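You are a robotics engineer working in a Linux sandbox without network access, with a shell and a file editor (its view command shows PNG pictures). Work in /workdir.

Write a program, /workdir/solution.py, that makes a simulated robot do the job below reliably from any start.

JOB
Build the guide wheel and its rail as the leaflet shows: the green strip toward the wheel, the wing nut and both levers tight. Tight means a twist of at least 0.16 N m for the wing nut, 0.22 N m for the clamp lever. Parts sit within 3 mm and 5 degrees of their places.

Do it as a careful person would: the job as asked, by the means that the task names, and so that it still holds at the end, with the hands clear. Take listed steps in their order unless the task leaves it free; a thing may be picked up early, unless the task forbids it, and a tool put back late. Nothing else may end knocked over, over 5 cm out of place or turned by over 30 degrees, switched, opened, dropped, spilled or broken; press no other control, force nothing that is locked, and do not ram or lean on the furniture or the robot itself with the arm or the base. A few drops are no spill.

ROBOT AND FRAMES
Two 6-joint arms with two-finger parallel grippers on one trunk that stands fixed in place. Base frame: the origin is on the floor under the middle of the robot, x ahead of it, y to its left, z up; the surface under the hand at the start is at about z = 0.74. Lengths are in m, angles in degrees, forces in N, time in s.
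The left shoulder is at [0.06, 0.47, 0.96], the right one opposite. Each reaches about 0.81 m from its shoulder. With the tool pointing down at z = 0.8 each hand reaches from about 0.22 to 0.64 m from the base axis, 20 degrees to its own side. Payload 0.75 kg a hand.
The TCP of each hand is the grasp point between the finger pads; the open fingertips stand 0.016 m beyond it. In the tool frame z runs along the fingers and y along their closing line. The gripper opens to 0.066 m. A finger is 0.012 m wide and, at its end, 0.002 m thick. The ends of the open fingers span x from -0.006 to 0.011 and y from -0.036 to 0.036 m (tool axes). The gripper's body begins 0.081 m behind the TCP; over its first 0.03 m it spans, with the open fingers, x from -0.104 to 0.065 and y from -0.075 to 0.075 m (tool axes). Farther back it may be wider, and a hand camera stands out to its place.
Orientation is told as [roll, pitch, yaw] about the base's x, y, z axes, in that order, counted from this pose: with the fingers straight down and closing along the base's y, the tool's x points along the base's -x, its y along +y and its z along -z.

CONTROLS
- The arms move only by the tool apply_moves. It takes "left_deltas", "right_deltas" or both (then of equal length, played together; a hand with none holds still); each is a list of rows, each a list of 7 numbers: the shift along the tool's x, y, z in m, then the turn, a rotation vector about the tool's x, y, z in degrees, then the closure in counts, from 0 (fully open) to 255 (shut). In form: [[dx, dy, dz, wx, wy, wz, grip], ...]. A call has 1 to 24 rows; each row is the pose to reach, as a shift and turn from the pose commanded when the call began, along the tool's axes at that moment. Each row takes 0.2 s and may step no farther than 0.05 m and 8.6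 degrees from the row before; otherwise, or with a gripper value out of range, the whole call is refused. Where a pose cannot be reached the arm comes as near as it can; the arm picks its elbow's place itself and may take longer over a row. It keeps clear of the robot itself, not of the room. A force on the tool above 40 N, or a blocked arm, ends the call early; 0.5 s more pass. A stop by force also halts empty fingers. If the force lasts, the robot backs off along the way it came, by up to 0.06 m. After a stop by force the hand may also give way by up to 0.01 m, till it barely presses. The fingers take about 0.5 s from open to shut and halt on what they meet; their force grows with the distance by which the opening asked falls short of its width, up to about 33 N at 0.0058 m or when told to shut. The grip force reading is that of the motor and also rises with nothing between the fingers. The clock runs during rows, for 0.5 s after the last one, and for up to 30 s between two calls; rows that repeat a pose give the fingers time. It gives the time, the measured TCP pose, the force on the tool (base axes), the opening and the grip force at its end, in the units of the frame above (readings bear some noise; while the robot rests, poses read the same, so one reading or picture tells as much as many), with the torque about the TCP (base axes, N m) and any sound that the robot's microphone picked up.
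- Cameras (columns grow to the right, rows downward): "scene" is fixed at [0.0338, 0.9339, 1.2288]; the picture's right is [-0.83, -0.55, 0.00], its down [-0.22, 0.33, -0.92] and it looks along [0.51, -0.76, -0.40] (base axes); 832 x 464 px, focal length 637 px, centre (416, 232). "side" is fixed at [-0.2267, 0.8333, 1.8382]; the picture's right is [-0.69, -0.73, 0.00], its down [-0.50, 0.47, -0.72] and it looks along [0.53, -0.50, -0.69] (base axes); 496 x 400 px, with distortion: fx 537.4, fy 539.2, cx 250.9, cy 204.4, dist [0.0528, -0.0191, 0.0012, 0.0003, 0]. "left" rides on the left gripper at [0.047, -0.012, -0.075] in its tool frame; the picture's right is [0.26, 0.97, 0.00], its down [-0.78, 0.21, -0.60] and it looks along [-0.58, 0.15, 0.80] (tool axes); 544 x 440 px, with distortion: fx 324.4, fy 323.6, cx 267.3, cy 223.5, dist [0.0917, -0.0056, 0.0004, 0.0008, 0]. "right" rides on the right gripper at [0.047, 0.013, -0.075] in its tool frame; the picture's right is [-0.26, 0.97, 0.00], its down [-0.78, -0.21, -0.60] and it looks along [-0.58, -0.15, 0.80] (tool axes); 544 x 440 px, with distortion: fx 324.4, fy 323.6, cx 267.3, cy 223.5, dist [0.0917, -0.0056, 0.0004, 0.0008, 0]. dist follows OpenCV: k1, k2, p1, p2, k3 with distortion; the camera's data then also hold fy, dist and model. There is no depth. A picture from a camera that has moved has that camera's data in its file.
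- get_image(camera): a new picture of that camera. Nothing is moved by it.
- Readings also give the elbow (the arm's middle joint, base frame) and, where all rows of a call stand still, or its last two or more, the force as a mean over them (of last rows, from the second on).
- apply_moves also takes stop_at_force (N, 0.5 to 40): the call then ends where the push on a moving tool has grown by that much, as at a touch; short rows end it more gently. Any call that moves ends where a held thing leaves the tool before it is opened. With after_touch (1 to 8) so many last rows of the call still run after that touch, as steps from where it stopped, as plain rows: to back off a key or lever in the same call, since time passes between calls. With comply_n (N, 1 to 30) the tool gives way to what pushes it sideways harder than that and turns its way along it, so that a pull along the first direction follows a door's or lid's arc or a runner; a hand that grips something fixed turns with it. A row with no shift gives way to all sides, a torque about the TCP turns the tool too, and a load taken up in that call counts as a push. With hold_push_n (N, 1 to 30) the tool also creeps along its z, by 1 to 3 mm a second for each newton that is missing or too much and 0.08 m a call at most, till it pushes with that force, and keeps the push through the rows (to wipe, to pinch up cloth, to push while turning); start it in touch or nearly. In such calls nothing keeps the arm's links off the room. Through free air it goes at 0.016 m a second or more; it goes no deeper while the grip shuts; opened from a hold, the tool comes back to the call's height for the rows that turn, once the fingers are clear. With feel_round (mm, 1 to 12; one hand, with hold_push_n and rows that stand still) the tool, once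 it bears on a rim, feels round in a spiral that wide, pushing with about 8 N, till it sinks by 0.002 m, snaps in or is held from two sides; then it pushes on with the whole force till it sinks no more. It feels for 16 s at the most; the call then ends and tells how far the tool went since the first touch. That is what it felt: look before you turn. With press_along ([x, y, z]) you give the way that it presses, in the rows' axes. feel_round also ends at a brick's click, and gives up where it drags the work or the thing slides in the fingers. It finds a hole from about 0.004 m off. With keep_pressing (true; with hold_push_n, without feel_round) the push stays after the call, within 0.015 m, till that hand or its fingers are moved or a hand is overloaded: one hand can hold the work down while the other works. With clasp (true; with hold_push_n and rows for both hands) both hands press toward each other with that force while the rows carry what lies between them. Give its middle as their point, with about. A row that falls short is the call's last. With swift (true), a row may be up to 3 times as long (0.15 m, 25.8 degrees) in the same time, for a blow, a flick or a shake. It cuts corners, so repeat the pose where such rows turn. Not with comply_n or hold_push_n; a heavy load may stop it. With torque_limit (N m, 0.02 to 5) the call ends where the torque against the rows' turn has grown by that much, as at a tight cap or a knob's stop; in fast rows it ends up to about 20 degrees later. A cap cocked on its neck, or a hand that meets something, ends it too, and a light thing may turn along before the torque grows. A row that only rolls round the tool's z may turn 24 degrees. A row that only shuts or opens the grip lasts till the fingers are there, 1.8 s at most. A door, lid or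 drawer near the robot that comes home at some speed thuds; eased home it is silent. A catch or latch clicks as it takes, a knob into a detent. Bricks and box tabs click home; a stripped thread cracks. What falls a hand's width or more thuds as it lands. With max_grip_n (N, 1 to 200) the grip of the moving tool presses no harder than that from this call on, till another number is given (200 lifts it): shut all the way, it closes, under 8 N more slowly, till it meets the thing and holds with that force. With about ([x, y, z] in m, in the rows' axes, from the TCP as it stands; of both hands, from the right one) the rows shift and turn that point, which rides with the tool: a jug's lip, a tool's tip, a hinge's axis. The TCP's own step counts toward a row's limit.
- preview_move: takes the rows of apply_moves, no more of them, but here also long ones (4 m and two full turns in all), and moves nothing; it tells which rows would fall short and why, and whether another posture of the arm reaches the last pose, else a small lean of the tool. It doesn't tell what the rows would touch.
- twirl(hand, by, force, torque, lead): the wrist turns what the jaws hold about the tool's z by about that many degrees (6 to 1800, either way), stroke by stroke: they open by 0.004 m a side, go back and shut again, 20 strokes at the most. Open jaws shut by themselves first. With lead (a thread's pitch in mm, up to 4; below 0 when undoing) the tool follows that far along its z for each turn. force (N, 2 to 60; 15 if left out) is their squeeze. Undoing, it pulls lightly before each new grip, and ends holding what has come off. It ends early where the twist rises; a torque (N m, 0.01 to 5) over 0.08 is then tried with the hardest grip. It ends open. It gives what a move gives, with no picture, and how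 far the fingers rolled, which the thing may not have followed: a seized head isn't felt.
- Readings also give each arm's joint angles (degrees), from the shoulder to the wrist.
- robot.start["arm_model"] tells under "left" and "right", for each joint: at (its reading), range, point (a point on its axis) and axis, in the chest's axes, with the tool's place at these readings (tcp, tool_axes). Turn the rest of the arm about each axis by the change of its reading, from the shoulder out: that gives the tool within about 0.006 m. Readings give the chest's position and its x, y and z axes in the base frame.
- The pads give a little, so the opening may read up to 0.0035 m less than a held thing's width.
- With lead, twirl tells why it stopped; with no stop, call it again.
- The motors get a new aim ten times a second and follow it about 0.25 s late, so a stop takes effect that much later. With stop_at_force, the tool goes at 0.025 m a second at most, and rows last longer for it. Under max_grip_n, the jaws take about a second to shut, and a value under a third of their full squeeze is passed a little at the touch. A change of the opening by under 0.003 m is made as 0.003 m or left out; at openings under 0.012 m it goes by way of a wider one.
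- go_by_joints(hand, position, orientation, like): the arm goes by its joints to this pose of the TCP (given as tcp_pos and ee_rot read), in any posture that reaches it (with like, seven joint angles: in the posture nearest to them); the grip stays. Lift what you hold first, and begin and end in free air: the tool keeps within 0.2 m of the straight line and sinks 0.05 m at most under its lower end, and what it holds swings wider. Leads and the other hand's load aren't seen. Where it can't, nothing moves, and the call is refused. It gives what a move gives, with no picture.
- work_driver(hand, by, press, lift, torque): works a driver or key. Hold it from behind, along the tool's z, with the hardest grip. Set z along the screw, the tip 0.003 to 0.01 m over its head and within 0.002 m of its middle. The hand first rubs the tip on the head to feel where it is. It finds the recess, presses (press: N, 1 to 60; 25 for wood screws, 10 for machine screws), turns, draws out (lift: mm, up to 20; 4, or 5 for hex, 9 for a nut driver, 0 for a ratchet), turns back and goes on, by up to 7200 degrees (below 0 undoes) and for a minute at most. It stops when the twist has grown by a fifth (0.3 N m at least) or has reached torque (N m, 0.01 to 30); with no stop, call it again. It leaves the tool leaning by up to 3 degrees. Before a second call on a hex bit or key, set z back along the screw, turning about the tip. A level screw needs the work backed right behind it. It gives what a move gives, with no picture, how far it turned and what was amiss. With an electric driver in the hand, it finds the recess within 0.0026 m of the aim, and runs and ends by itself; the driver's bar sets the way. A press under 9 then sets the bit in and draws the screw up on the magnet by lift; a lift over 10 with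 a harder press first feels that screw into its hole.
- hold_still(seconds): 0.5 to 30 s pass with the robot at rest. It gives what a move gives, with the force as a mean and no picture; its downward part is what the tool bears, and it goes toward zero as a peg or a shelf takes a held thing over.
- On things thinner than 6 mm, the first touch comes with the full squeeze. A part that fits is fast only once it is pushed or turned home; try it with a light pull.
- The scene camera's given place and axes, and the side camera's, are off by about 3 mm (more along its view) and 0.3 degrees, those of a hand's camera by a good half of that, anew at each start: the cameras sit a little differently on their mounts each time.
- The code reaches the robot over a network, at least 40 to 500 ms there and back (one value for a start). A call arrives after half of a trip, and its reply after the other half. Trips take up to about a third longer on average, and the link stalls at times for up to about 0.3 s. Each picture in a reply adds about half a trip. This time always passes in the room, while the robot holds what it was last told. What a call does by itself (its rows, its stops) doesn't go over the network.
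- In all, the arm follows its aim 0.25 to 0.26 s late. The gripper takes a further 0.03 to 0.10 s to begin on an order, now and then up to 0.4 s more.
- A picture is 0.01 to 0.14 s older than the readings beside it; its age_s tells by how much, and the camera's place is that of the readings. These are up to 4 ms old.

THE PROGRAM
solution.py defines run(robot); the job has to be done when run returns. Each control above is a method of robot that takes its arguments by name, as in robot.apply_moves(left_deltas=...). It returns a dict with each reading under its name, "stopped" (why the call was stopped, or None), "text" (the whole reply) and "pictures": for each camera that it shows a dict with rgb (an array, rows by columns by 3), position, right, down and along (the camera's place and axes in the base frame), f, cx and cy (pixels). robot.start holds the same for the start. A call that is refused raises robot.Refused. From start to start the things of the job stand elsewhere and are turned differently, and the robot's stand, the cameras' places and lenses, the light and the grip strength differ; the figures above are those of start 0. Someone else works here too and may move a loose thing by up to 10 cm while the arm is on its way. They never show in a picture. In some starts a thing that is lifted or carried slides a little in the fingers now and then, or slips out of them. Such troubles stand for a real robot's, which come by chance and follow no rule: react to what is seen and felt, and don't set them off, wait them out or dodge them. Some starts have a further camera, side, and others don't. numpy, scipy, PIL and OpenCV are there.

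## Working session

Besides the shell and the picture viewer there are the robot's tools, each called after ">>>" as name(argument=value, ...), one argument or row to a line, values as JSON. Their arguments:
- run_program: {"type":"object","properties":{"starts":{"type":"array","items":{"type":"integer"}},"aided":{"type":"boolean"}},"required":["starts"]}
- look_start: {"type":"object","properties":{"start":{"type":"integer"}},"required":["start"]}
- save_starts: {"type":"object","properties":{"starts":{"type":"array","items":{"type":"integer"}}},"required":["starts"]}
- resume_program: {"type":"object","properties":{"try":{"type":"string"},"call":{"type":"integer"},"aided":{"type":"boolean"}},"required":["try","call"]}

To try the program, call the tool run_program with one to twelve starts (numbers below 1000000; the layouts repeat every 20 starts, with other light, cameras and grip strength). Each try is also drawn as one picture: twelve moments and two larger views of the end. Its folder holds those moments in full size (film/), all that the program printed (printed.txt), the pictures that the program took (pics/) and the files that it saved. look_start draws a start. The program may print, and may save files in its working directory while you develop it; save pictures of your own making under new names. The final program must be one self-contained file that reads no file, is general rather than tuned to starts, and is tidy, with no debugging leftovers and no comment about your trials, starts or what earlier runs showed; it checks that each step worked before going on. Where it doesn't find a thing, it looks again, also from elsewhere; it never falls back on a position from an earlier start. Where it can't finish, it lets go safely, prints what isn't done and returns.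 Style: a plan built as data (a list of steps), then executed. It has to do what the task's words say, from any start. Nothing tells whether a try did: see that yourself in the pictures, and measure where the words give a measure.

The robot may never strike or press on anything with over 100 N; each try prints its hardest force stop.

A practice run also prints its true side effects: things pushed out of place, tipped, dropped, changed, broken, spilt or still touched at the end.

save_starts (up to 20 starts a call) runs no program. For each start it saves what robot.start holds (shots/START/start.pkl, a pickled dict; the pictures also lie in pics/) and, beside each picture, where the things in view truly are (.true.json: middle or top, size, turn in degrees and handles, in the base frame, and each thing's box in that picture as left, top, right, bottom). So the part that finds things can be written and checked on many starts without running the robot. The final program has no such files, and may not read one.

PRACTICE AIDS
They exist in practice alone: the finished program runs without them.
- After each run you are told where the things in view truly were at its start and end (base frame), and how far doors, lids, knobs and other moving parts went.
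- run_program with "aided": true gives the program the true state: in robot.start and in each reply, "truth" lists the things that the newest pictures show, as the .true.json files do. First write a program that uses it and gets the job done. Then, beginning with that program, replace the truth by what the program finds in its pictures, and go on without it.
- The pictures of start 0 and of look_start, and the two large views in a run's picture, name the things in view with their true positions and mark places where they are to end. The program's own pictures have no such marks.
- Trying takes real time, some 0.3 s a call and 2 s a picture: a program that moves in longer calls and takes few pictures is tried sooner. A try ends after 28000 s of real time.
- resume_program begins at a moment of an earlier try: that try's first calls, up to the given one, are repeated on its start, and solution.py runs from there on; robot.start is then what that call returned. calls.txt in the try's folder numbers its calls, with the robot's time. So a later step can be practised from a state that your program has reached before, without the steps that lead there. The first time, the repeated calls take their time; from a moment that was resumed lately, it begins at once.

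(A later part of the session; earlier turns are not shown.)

```bash
cd /workdir; f() { sed 's/  */ /g; s/stopped \(in row [0-9]* \)\?(\(left\|right\) hand): the force on the tool passed[^<]*/\1FORCE /; s/ sd \[[^]]*\]//; s/ w 0\.0/ w/; s/ t[0-9]* / /; s/ T \[[^]]*\]//' | cut -c1-175; }; grep "find lever" runs/058_start315/log.txt | head -8; dev/st 058_start315 11 0 130 | grep -v "^go travel" | f | head -70
```

```text
   find lever 0.75*0.75 [ 511. -396.  758.] yaw 69 tilt 95
   find lever 0.56*0.27 [ 551. -409.  758.] yaw -109 tilt 91
   find lever 0.56*0.56 [641. -84. 758.] yaw 159 tilt 95
   find lever 0.56*0.56 [641. -84. 758.] yaw 159 tilt 95
   find lever 0.49*0.23 [660. -49. 758.] yaw -31 tilt 92
   find lever 0.43*0.14 [669. -71. 758.] yaw -79 tilt 95
   find lever 0.49*0.30 [652. -46. 758.] yaw 171 tilt 95
   find lever 0.49*0.40 [642. -85. 758.] yaw -19 tilt 95
STEP 11 make way for the rail cpu 105
 glance s101 1 0.00
 glance s102 1 0.28
 see 55 s103 lying lever 0.58/132 [0. 0. -1.3] [1. 0.8 -0.1] at [641.8 -83.7 758.2] yaw 158
jaws r n797 tcp [608.5 -92.4 833.3] err [-2.6 4.4 1.9] [0.5 0. 0.2] F [-3.6, -1.7, 5.7] w47 
come_to r n798 tcp [641.8 -65.3 803.8] err [2.7 11.2 22.3] [2.1 -1.3 -0.3] F [-13.6, -7.6, 11.7] w47 
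 see 56 s104 lying lever 0.57/146 [0.2 -0.1 -0.4] [0.3 0.5 -0.2] at [642.1 -83.2 758.] yaw 157
come_to r n801 tcp [643.8 -63.9 803.1] err [4.3 12. 28.9] [3.3 -2.3 -0.6] F [5.4, 5.0, 16.2] w469 
settle r n802 tcp [644.3 -63.7 804.1] err [4.7 12.2 37.] [4.5 -3.3 -1.2] F [15.1, 12.6, 18.3] w467 
settle r n803 tcp [644. -64.8 805.1] err [4.5 11.1 37.9] [5.7 -3.8 -2.4] F [28.6, 22.4, 15.2] w466 
settle r n804 tcp [643.4 -64.7 805.5] err [3.8 11.2 38.3] [6.8 -4. -3.1] F [23.0, 16.3, -1.1] w469 
settle r n805 tcp [641.8 -65.4 806.7] err [2.2 10.6 39.5] [7.4 -4.4 -3.3] F [21.7, 16.5, 0.9] w469 
settle r n806 tcp [635.2 -67.1 799.5] err [-4.3 8.8 32.4] [6.5 -4.2 -2.4] F [5.1, 5.0, 0.8] w47 
settle r n807 tcp [634.2 -67.5 798.] err [-5.4 8.5 30.8] [6.2 -4.1 -2.] F [-2.9, -0.7, 4.3] w47 
go relax r n808 [35. 61. -40. 1. 28. 169.] [0.64 -0.06 0.82] |F| 14 
TROUBLE n808 make way for the rail the fingers do not get round the lever < come_to:79 take:103 shift:140 lay_aside:154 clear_way:170
go relax r n809 [35. 61. -40. 1. 28. 169.] [0.64 -0.06 0.82] |F| 9 
jaws r n810 tcp [632.5 -64.8 797.9] err [-1.8 2.4 -0.1] [0.2 0.1 0.1] F [-2.9, -1.2, -1.4] w41 
release r n811 tcp [600.7 -89.1 856.7] err [-1.8 1.2 -0.7] [0. 0.1 0.2] F [17.1, 12.8, -5.2] w41 
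jaws r n812 tcp [600.5 -89.3 856.3] err [-2.1 1. -1.1] [0. 0. 0.2] F [6.2, 5.2, -5.9] w66 
 find lever 0.63*0.66 [642. -84. 758.] yaw 156 tilt 95
 find lever 0.53*0.18 [660. -49. 758.] yaw -30 tilt 93
 find lever 0.44*0.10 [668. -72. 758.] yaw -78 tilt 95
 glance s108 1 0.00
 glance s109 1 0.20
 see 57 s110 lying lever 0.57/143 [-4.2 -9.7 1.7] [0.3 0.2 0.7] at [641.8 -83.9 758.3] yaw 158
jaws r n848 tcp [615.1 -108.4 822.2] err [0.3 -2.3 -2.] [0.1 0.3 -0.5] F [0.6, 0.0, 2.7] w599 
come_to r n849 tcp [648.7 -95.4 786.2] err [9.5 -17.9 8.7] [-0.5 0. -0.3] F [-8.6, -5.0, 3.2] w6 STOP in row 4 FORCE 
go relax r n850 [32. 60. -36. 11. 23. 153.] [0.65 -0.09 0.81] |F| 5 
go inch r n851 [32. 60. -36. 11. 23. 153.] [0.66 -0.08 0.82] |F| 6 
go inch r n852 [32. 60. -36. 11. 23. 153.] [0.66 -0.08 0.83] |F| 9 
go inch r n853 [32. 60. -36. 11. 23. 153.] [0.65 -0.09 0.8] |F| 4 
go inch r n854 [32. 60. -36. 9. 22. 154.] [0.64 -0.07 0.78] |F| 29 
 see 58 s111 lying lever 0.63/151 [-0.1 -0.1 -0.2] [0.8 0.6 -0.6] at [642.6 -83.3 757.7] yaw 157
come_to r n857 tcp [651. -94.6 789.1] err [11. -17.7 19.3] [-1.3 -1.2 0.5] F [-6.5, -4.2, 4.1] w601 STOP in row 2 FORCE 
go relax r n858 [32. 60. -36. 10. 22. 153.] [0.66 -0.09 0.81] |F| 1 
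go inch r n859 [32. 60. -36. 10. 23. 153.] [0.66 -0.08 0.83] |F| 6 
go inch r n860 [32. 60. -37. 9. 22. 154.] [0.66 -0.08 0.83] |F| 8 
go inch r n861 [32. 60. -37. 9. 22. 154.] [0.66 -0.09 0.8] |F| 4 
go inch r n862 [32. 61. -37. 9. 22. 154.] [0.64 -0.07 0.78] |F| 14 STOP FORCE 
go relax r n863 [32. 61. -37. 10. 22. 154.] [0.66 -0.09 0.81] |F| 3 
TROUBLE n863 make way for the rail FORCE < leg:136 cli
go relax r n864 [32. 61. -37. 10. 22. 154.] [0.66 -0.09 0.81] |F| 2 
jaws r n865 tcp [654.4 -92.5 793.3] err [0. -0.1 0.7] [-0. -0. 0.1] F [-4.1, -3.3, -0.9] w409 
release r n866 tcp [620.3 -116.3 847.8] err [-0.5 1.4 -1.7] [0.1 0.1 0.2] F [16.5, 9.7, -5.4] w409 
jaws r n867 tcp [619.9 -117.2 847.6] err [-0.9 0.4 -1.9] [0.1 0.1 -0.] F [10.1, 7.2, -6.2] w659 
 find lever 0.63*0.58 [642. -84. 758.] yaw 159 tilt 95
 find lever 0.53*0.13 [657. -44. 758.] yaw -27 tilt 95
 find lever 0.44*0.12 [668. -72. 758.] yaw -78 tilt 95
 find lever 0.55*0.27 [651. -46. 758.] yaw 171 tilt 95
 find lever 0.53*0.22 [644. -84. 758.] yaw -7 tilt 95
 find lever 0.44*0.06 [629. -75. 758.] yaw -92 tilt 95
 find lever 0.62*0.14 [648. -50. 740.] yaw 162 tilt 0
 find lever 0.54*0.14 [642. -77. 740.] yaw 50 tilt 0
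 find lever 0.45*0.07 [624. -37. 750.] yaw 170 tilt 0
 find lever 0.62*0.17 [659. -52. 783.] yaw 153 tilt 174
 find lever 0.54*0.18 [644. -72. 783.] yaw 52 tilt 180
 find lever 0.45*0.10 [624. -37. 793.] yaw 167 tilt 176
 glance s115 1 0.00
 glance s116 1 0.28
go relax r n901 [34. 50. -32. 2. 40. 155.] [0.61 -0.09 0.86] |F| 2 
go inch r n902 [34. 50. -32. 2. 40. 155.] [0.61 -0.09 0.88] |F| 12 
go inch r n903 [34. 50. -33. 2. 40. 155.] [0.61 -0.09 0.88] |F| 6 
go inch r n904 [34. 50. -32. 2. 40. 155.] [0.61 -0.09 0.85] |F| 5 
go inch r n905 [34. 51. -32. 2. 38. 160.] [0.61 -0.09 0.84] |F| 7 STOP FORCE 
go relax r n906 [34. 51. -32. 2. 38. 160.] [0.61 -0.09 0.86] |F| 1 
TROUBLE n906 make way for the rail FORCE < leg:136 cli
```

```bash
cd /workdir && grep checkpoint runs/058_start315/log.txt && grep TROUBLE runs/058_start315/log.txt; ls runs/058_start315 | head -30; wc -l src/*
```

```text
checkpoint s00 88
checkpoint s01 199
checkpoint s02 240
checkpoint s03 241
checkpoint s04 281
checkpoint s05 332
checkpoint s06 370
checkpoint s07 416
checkpoint s08 464
checkpoint s09 543
checkpoint s10 775
checkpoint s11 982
checkpoint s12 1031
checkpoint s13 1071
checkpoint s14 1163
checkpoint s15 1250
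checkpoint s16 1553
TROUBLE n808 make way for the rail the fingers do not get round the lever < come_to:79 take:103 shift:140 lay_aside:154 clear_way:170
TROUBLE n863 make way for the rail stopped (right hand): the force on the tool passed its limit at 48 N (the readings are from after the stop); the commanded pose is now the measured one < leg:136 climb:147 inch:151 play:280 play:184
TROUBLE n906 make way for the rail stopped (right hand): the force on the tool passed its limit at 40 N (the readings are from after the stop); the commanded pose is now the measured one < leg:136 climb:147 inch:151 go:160 travel:78
TROUBLE n952 make way for the rail the fingers do not get round the lever < come_to:79 take:103 shift:140 lay_aside:154 clear_way:170
TROUBLE n1553 start the right lever there is no way to move the lever < make_room:178 fetch:189 start_thread:31 attempt:74
TROUBLE n1553 start the right lever there is no way to move the lever < make_room:178 fetch:189 start_thread:31 attempt:74
TROUBLE n1553 start the right lever there is no way to move the lever < make_room:178 fetch:189 start_thread:31 attempt:74
TROUBLE n1553 start the right lever there is no way to move the lever < make_room:178 fetch:189 start_thread:31 attempt:74
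TROUBLE n1553 start the right lever there is no way to move the lever < make_room:178 fetch:189 start_thread:31 attempt:74
TROUBLE n1553 start the right lever there is no way to move the lever < make_room:178 fetch:189 start_thread:31 attempt:74
calls.txt
film
film.png
log.txt
pics
pics.pkl
printed.txt
s00.pkl
s01.pkl
s02.pkl
s03.pkl
s04.pkl
s05.pkl
s06.pkl
s07.pkl
s08.pkl
s09.pkl
s10.pkl
s11.pkl
s12.pkl
s13.pkl
s14.pkl
s15.pkl
s16.pkl
shots.pkl
solution.py
      0 src/__pycache__
    204 src/a_base.py
    282 src/b_arm.py
    220 src/c_vision.py
    142 src/d_calibration.py
     41 src/e_parts.py
    156 src/f_room.py
    224 src/g_planner.py
     99 src/h_cell.py
    198 src/i_survey.py
    265 src/j_handling.py
    137 src/k_rail.py
    192 src/l_screws.py
    112 src/m_job.py
   2272 totalwc: src/__pycache__: Is a directory
```

```bash
cd /workdir && cat src/f_room.py src/g_planner.py
```

```text
from e_parts import *  # DEV


# ---------------------------------------------------------------- room for the hand

def block(x0, x1, y0, y1, z0, z1, spacing=14):
    """Points on the faces of a box that is given in mm."""
    axes = [np.linspace(a, b, int((b - a) / spacing) + 2) for a, b in ((x0, x1), (y0, y1), (z0, z1))]
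    grid = np.stack(np.meshgrid(*axes), -1).reshape(-1, 3)
    return grid[((grid == grid.min(0)) | (grid == grid.max(0))).any(1)] * MM


def finger_section(depth):
    """A finger's least and greatest x and its thickness at depths behind its tip, all in mm."""
    return np.maximum(-1 - 0.36 * depth, -28), np.minimum(8.8 + 0.22 * depth, 25), np.minimum(1.8 + 0.46 * depth, 42)


def finger_distance(points, opening):
    """About how far points in tool axes lie outside the fingers; below zero inside them."""
    x, y, z = np.moveaxis(points / MM, -1, 0)
    y, depth = np.abs(y) - opening / MM / 2, 15.9 - z
    x0, x1, thickness = finger_section(depth)
    return np.max([x0 - x, x - x1, -y, y - thickness, -depth, depth - 96], 0) * MM


def finger_skin():
    """Points on one finger in tool axes, y counted from its inner face."""
    depth = np.r_[0, 3, 6:50:5, 56:96:10]
    x0, x1, thickness = finger_section(depth)
    return np.vstack([np.c_[x0 + (x1 - x0) * across, thickness * out, 15.9 - depth]
                      for across, out in itertools.product(np.linspace(0, 1, 5), repeat=2) if {across, out} & {0, 1}]) * MM


FINGER_SKIN = finger_skin()
BODY = np.vstack([block(-26, 26, -72, 72, -100, -78), block(-28, 28, -38, 38, -230, -100),
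                  block(-112, -28, -24, 24, -140, -92), block(26, 52, -24, 24, -100, -88)])
CAMERA_BOX = block(-10, 10, -10, 10, -20, 0, 10)
BODY_MARGIN = 4 * MM

POSTS = {"axle": np.array([0, 0, 128]) * MM, "left": np.array([105.1, 115.1, 81]) * MM,
         "right": np.array([105.1, -115.1, 81]) * MM}
FIXTURES = [*PLATE, Prism(circle(15, 12), 10, 24), Prism(circle(6, 12), 24, 109), Prism(circle(4.1, 12), 109, 128),
            *[Prism(circle(4.1, 12), 10, 81, at=pose(POSTS[side] * [1, 1, 0])) for side in HANDS]]
POST_CORES = np.vstack([tip - np.outer(np.arange(2, 70, 4) * MM, UP) for tip in POSTS.values()])
LEAFLET = [Prism([[-12, 0], [200, 0], [150, 280], [115, 280]], -240, 240, at=pose(R=rx(np.pi / 2)))]
STAND = [Prism(rectangle(-300, 205, -700, 700), 0, 835)]
BENCH_TOP = np.array([[-0.19, -0.68], [0.42, 0.68]])
Place = namedtuple("Place", "kind post seat")
WHEEL = [Place(kind, "axle", seat * MM)
         for kind, seat in (("bush", 24), ("disc", 38), ("tyre", 41.3), ("hub", 57), ("bearing", 88), ("spacer", 104))]
NUT = Place("nut", "axle", 117 * MM)
SLEEVES = [Place("sleeve", side, 10 * MM) for side in HANDS]
RAIL = Place("rail", "left", 52 * MM)
LEVERS = [Place("lever", side, 68 * MM) for side in HANDS]
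PLACES = [*WHEEL, NUT, *SLEEVES, RAIL, *LEVERS]
ACROSS = rz(np.pi / 2)
KIT = ["tyre", "disc", "rail", "hub", "lever", "lever", "nut", "bush", "sleeve", "sleeve", "bearing", "spacer"]


class Thing:
    """A part, where it was last seen, and the place that it has been fitted in."""

    def __init__(self, kind, T=None):
        self.kind, self.pose, self.place = kind, T, None
        self.shape = SHAPES[kind]
        self.skin = np.vstack([prism.skin(6 * MM) for prism in self.shape])
        self.centre = (self.skin.min(0) + self.skin.max(0)) / 2

    @property
    def middle(self):
        return put(self.pose, self.centre)

    def resting(self, R):
        """The pose in which the part, turned by R, lies on the plane z = 0 with its middle over the origin."""
        return pose([*-R[:2] @ self.centre, -(self.skin @ R[2]).min()], R)

    def levelled(self, T):
        """Pose T, tilted about the part's middle into the nearest way of lying."""
        up = T[:3, :3] @ max((R[2] for R in RESTS[self.kind]), key=lambda up: up @ T[2, :3])
        return pose(put(T, self.centre), rot(np.cross(up, UP)) @ T[:3, :3]) @ pose(-self.centre)


@functools.lru_cache
def hand_skin(side, opening):
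    """Points on a hand in tool axes, and the room that each should be given."""
    finger = FINGER_SKIN + [0, opening / 2, 0]
    points = np.vstack([finger, finger * [1, -1, 1], BODY, put(CAMERA_MOUNT[side], CAMERA_BOX)])
    return points, BODY_MARGIN * (np.arange(len(points)) >= 2 * len(finger))


class Solids:
    """Shapes at their poses, to be kept clear of."""

    def __init__(self, placed):
        self.prisms = [(prism, inv(T)) for shape, T in placed for prism in shape]
        hulls = [put(T, prism.hull) for shape, T in placed for prism in shape]
        self.boxes = np.array([[hull.min(0), hull.max(0)] for hull in hulls])[..., None]

    def gap(self, points, margins=0.0, enough=0.03):
        """The least distance of points, less their margins, as far as it is under enough."""
        margins, columns, least = margins + np.zeros(len(points)), points.T.copy(), enough
        low, high = self.boxes[:, 0] - max(enough, 0) - BODY_MARGIN, self.boxes[:, 1] + max(enough, 0) + BODY_MARGIN
        for i in np.flatnonzero(((low[..., 0] < columns.max(1)) & (high[..., 0] > columns.min(1))).all(1)):
            near = np.flatnonzero(((columns > low[i]) & (columns < high[i])).all(0))
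            if len(near):
                prism, into = self.prisms[i]
                least = min(least, (prism.distance(put(into, points[near])) - margins[near]).min())
        return least


class Room:
    """What stands on and round the bench."""

    def __init__(self, plate, leaflet):
        self.plate, self.leaflet = plate, leaflet
        self.things, self.missing = [], [Thing(kind) for kind in KIT]
        self.fresh = False

    def loose(self, kind=None):
        return [thing for thing in self.things if not thing.place and kind in (None, thing.kind)]

    def at(self, place):
        return next((thing for thing in self.things if thing.place == place), None)

    def lose(self, *things):
        self.things = [thing for thing in self.things if thing not in things]
        self.missing = sorted({*self.missing, *things}, key=lambda thing: KIT.index(thing.kind))

    def gain(self, thing):
        self.missing.remove(thing)
        self.things.append(thing)

    def parts(self, *left_out):
        return [(thing.shape, thing.pose) for thing in self.things if thing not in left_out]

    def contents(self, *left_out):
        return [(FIXTURES, self.plate), (LEAFLET, self.leaflet), (STAND, np.eye(4)), *self.parts(*left_out)]

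    def over(self, post, height):
        """The point on a post's axis at a height above the bench."""
        return put(self.plate, [*POSTS[post][:2], height])

    def seated(self, place):
        """The pose of a part in its place."""
        if place == RAIL:
            return self.plate @ pose([POSTS[place.post][0], 0, place.seat], ACROSS)
        return pose(self.over(place.post, place.seat))

    def on_bench(self, points, inset=0.0):
        local = put(inv(self.plate), points)[..., :2]
        return ((local > BENCH_TOP[0] + inset) & (local < BENCH_TOP[1] - inset)).all()

    def clearance(self, skin, tool, solids, enough):
        """A hand's distance from the solids and the bench."""
        points = put(tool, skin[0])
        return solids.gap(points, skin[1], min((points[:, 2] - skin[1]).min() - self.plate[2, 3], enough))
from f_room import *  # DEV


# ---------------------------------------------------------------- choosing grasps

PAD = np.array([3, 0, 6]) * MM
Grasp = namedtuple("Grasp", "hold width opening loose cost family")
Move = namedtuple("Move", "arm grasp goal")


def pinch(height, azimuth, lean, aside=0):
    """The tool's pose in a part's frame, with the middle of the pads at a height (mm) on its axis or beside it."""
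    R = leaning(azimuth * DEG, lean * DEG)
    return pose(UP * height * MM + R @ ([0, aside * MM, 0] - PAD), R)


def grasps(width, heights, leans, best, azimuths=None, aside=(0,), play=(26, 12), frame=np.eye(4), toll=0,
           lenience=15, slack=10, fits=True):
    """Pinches of a part, the first heights and plays being the better; those that fit it alike share a family."""
    return [Grasp(frame @ pinch(height, azimuth, lean, offset), width * MM, min((width + room) * MM, JAW),
                  (width + slack) * MM, toll + 0.6 * i ** 2 + 1.2 * j + ((lean - best) / lenience) ** 2,
                  fits and (height, lean, offset, azimuths and azimuth))
            for i, height in enumerate(heights) for j, room in enumerate(play) for lean in leans
            for offset in aside for azimuth in azimuths or range(0, 360, 10)]


def by_the_tips(pinches):
    """Pinches that reach as far as can be, with no more than the fingertips on the part."""
    return [grasp._replace(hold=backed(grasp.hold, 6 * MM), cost=grasp.cost + 4, family=False) for grasp in pinches]


def either_way(pinches):
    """Pinches, and the same with the hand turned half round."""
    return pinches + [grasp._replace(hold=grasp.hold @ pose(PAD, rz(np.pi)) @ pose(-PAD)) for grasp in pinches]


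def round_grasps(width, heights, best, **more):
    return grasps(width, heights, range(15, 56, 5), best, **more) + by_the_tips(grasps(width, heights[:1], [56], 56, **more))


ENDWAYS = (-20, -10, 0, 10, 20, 160, 170, 180, 190, 200)
GRASPS = {
    "bush": round_grasps(31.7, [14, 16], 30),
    "disc": round_grasps(32, [38, 45], 25),
    "tyre": round_grasps(18.4, [30, 33], 35, aside=(-44.6, 44.6), play=[18], toll=-2, slack=6),
    "hub": round_grasps(51.8, [38], 25, play=[14]),
    "bearing": round_grasps(31.4, [20], 25),
    "spacer": round_grasps(23.8, [13.5], 25),
    "nut": round_grasps(24, [13.5], 20, azimuths=ENDWAYS)
    + grasps(47.2, [25], range(0, 51, 10), 10, (90, 270), play=[18], toll=1, fits=False)
    + either_way(grasps(46.5, [17], range(30, 151, 10), 60, (-68, -90, -112), play=[18], toll=3, lenience=60, fits=False))
    + [grasp for x in (-18, 18) for grasp in grasps(6, [23], range(0, 51, 10), 10, ENDWAYS, play=[14],
                                                    frame=pose([x * MM, 0, 0]), toll=2, fits=False)],
    "sleeve": round_grasps(32.7, [28, 38], 25),
    "rail": grasps(35, [14], range(0, 51, 10), 10, (0, 180), frame=pose([0, 4.3 * MM, 0]), fits=False),
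    "lever": grasps(31.6, [10], range(45, 61, 5), 50, (-90, 90), play=[18])
    + [grasp for side, rise, skew in itertools.product((1, -1), (0, 4, 7), (0, -10, 10, -20, 20))
       for grasp in either_way(grasps(31.5, [-6, -2, 4], range(35, 146, 10), 85, [-90 * side], lenience=30,
                                      play=[room + abs(skew) / 5 for room in (24, 11, 7)],
                                      frame=pose([0, side * rise * MM, 16 * MM], ry(skew * DEG)), fits=False,
                                      toll=rise / 4 + abs(skew) / 8))]
    + [grasp for side, out, skew in itertools.product((1, -1), (30, 42, 54), range(-30, 31, 10))
       for grasp in grasps(9, [5, 9], range(0, 56, 5), 10, (skew, skew + 180), toll=out / 5 - 4 + abs(skew) / 10,
                           play=[room + abs(skew) / 4 for room in (20, 8)], fits=False,
                           frame=pose(np.array([out, 0, 38.5]) * MM, rx(-side * np.pi / 2)))],
}
WEIGHTS = {"disc": 5.0, "tyre": 2.0, "hub": 1.0, "sleeve": 1.0, "rail": 3.3}
THREADED = ("nut", "lever")
SWING = 30 * DEG
HOVER, LIFT = 22 * MM, 30 * MM
DETOUR = 2.5
EASY_LIFT = 2.6
SPOT_ROWS = np.r_[-48:-24:6, -24:24:4, 24:49:6] / 100


def approach(tool):
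    """The poses by which the open hand comes to a grasp; it looks from the first."""
    return [backed(raised(tool, 14 * MM), 60 * MM), raised(tool, 14 * MM), tool]


def strain(q, load):
    """How awkward postures are: stretched out, with a straight wrist, twisted far or near a joint's end."""
    beyond = np.maximum(q - JOINT_HIGH, JOINT_LOW - q).max(-1) / DEG
    _, _, elbow, twist, bend, roll = np.moveaxis(q / DEG, -1, 0)
    cost = ((np.minimum(elbow + 55 - 4.5 * load, 0) / 11) ** 2 + (np.minimum(bend - 28, 0) / 14) ** 2
            + 0.6 * (twist / 90) ** 2 + 0.3 * (roll / 120) ** 2 + (np.maximum(beyond + 8, 0) / 4) ** 2)
    return np.where(beyond < 0, cost, np.inf)


def follow(arm, poses, load=0, stride=50 * DEG):
    """The strain of passing through poses, for one run of poses or many side by side."""
    q = postures(arm.shoulder, np.array(poses)) - arm.errors[:6]
    smooth = (np.abs(np.diff(q, axis=0)) < stride).all((0, -1))
    return np.where(smooth, strain(q, load).max(0), np.inf)


def cheapest(options, extra, bound=np.inf):
    """The least total cost and its option, of (cost, option) pairs whose extra cost is worked out on demand."""
    best = (bound, None)
    for cost, option in sorted(options, key=lambda pair: pair[0]):
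        if cost >= best[0]:
            break
        total = cost + extra(option)
        if total < best[0]:
            best = total, option
    return best


class Planner:
    """Finds an arm, a grasp and, where need be, a stop on the bench that get a part to its place."""

    def __init__(self, room, arms, thing, gone=(), ahead=()):
        self.room, self.thing, self.load = room, thing, WEIGHTS.get(thing.kind, 0)
        self.others = room.contents(thing, *gone) + list(ahead)
        self.solids = Solids(self.others)
        self.arms, self.grasps = list(arms.values()), GRASPS[thing.kind]
        self.holds = np.array([grasp.hold for grasp in self.grasps])
        self.tolls = np.array([grasp.cost for grasp in self.grasps])
        self.far_ends = {}

    def crowding(self, arm, poses, opening, solids):
        """The cost of passing close to things with the hand; what lies under it may be closer."""
        skin, least = hand_skin(arm.side, opening), np.inf
        for tool in poses:
            least = min(least, self.room.clearance(skin, raised(tool, 3 * MM), solids, 6 * MM))
            if least < 0:
                return np.inf
        return (max(6 * MM - least, 0) / (2 * MM)) ** 2 + 10 * max(2 - least / MM, 0)

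    def grazing(self, corners, opening):
        """The cost of sweeping the fingers past the posts."""
        points = np.array([put(inv(tool) @ self.room.plate, POST_CORES) for tool in through(corners, 8 * MM)])
        return (max(11 * MM - finger_distance(points, opening).min(), 0) / (2 * MM)) ** 2

    def with_strain(self, T, costs):
        """Costs by arm and grasp, with the strain of grasping the part at pose T added."""
        axes = T[2, :3] @ self.holds[:, :3, :3]
        costs = np.where((axes[:, 2] < -0.45) & (np.abs(axes[:, 1]) < 0.25), costs + 10 * axes[:, 1] ** 2, np.inf)
        for row, arm in zip(costs, self.arms):
            hopeful = np.isfinite(row)
            row[hopeful] += follow(arm, approach(T @ self.holds[hopeful]), self.load)
            row += (max(self.load * np.linalg.norm((T[:3, 3] - arm.shoulder)[:2]) - EASY_LIFT, 0) / 0.15) ** 2
        return costs

    def with_crowding(self, T, costs, bound=np.inf, wanted=1):
        """Costs by arm and grasp, with crowding at pose T added, for as many of the cheapest as are wanted."""
        totals, solids = np.full(costs.shape, np.inf), Solids([(self.thing.shape, T), *self.others])
        for i in zip(*np.unravel_index(np.argsort(costs, axis=None), costs.shape)):
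            if costs[i] >= bound or (totals <= costs[i] + 0.2).sum() >= wanted:
                break
            arm, grasp = self.arms[i[0]], self.grasps[i[1]]
            poses = approach(T @ grasp.hold)[::-1]
            totals[i] = costs[i] + self.crowding(arm, poses, grasp.opening, solids)
            if totals[i] < bound:
                totals[i] += self.grazing(poses, grasp.opening)
        return totals

    def choice(self, costs, goal=None):
        """The least of the costs, and the move that goes with it."""
        i, j = np.unravel_index(costs.argmin(), costs.shape)
        return costs[i, j], Move(self.arms[i], self.grasps[j], goal) if costs[i, j] < np.inf else None

    def fitting(self, arm, place, grasp):
        """Cost and seated pose of the best way down a post."""
        goals = np.array([self.room.seated(place) @ pose(R=rz(a * DEG)) for a in range(0, 360, 10)])
        tools, tip = goals @ grasp.hold, POSTS[place.post][2] - place.seat
        swing = [raised(goals @ pose(R=rz(-turn)) @ grasp.hold, tip - 5 * MM) for turn in np.linspace(0, SWING, 4)]
        down = swing if place.kind in THREADED else [tools]
        poses = np.array([raised(tools, tip + HOVER), *down, *approach(down[-1])[1::-1]])
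        cost, i = cheapest(zip(follow(arm, poses, self.load) * (2 if place.kind in THREADED else 1), range(len(goals))),
                           lambda i: self.crowding(arm, poses[1:, i], grasp.loose, self.solids))
        return cost, None if i is None else goals[i]

    def onward(self, T, place):
        """Costs of going from pose T straight to a place, by arm and grasp, but for the crowding at T."""
        if place not in self.far_ends:
            families = {grasp.family: grasp for grasp in self.grasps if grasp.family}
            ends = [{family: self.fitting(arm, place, grasp)[0] for family, grasp in families.items()}
                    for arm in self.arms]
            self.far_ends[place] = np.array([[end.get(grasp.family, np.inf) for grasp in self.grasps] for end in ends])
        return self.with_strain(T, self.tolls + self.far_ends[place])

    def takings(self, wanted=1):
        """Costs of the easiest ways to take the part as it lies."""
        T = self.thing.pose
        return self.with_crowding(T, self.with_strain(T, np.tile(self.tolls, (len(self.arms), 1))), wanted=wanted)

    def spots(self, *rests):
        """Poses on the bench where the part has room all round, lying as it does or in one of the given ways."""
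        thing, R = self.thing, self.thing.pose[:3, :3]
        for rest in [R, *(rest for rest in rests if rest[2] @ R[2] < 0.9)]:
            resting = raised(thing.resting(rest), self.room.plate[2, 3])
            turns = range(0, 360, 30 if thing.kind in THREADED or tilt_of(resting) > 0.5 else 60)
            for x, y, turn in itertools.product((-0.135, -0.11, -0.04, 0.05), SPOT_ROWS, turns):
                T = pose([*put(self.room.plate, [x, y, 0])[:2], 0], rz(turn * DEG)) @ resting
                points = put(T, thing.skin[::3])
                if (self.room.on_bench(points, -0.026 if thing.kind == "disc" else 0.02)
                        and self.solids.gap(np.vstack([points, points + UP * LIFT]), enough=0.02) >= 0.02):
                    yield T

    def staging(self, goals, onward=None, bound=np.inf):
        """The best move that lays the part at one of the goals, counting the costs of going on from there."""
        takings, best, options = self.takings(300), (bound, None), []
        for T in goals:
            later = onward(T) if onward else np.zeros(1)
            if later.min() < bound:
                there = self.with_strain(T, takings)
                options.append((there.min() + later.min(), len(options), T, there, later))
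        for tried, (rough, _, T, there, later) in enumerate(sorted(options)):
            if rough >= best[0] - 0.1 * tried:
                break
            later = self.with_crowding(T, later, best[0] - there.min()).min() if onward else 0
            if later < best[0]:
                cost, move = self.choice(self.with_crowding(T, there, best[0] - later), T)
                best = min(best, (cost + later, move), key=lambda pair: pair[0])
        return best if best[1] else (np.inf, None)

    def next_move(self, place):
        """A move straight to the place, or else one that leaves the part better placed on the bench."""
        best = self.choice(self.with_crowding(self.thing.pose, self.onward(self.thing.pose, place)))
        if best[0] > DETOUR + 1:
            cost, move = self.staging(self.spots(RESTS[place.kind][0]), lambda T: self.onward(T, place), best[0] - DETOUR)
            best = (cost + DETOUR, move) if move else best
        return best
```

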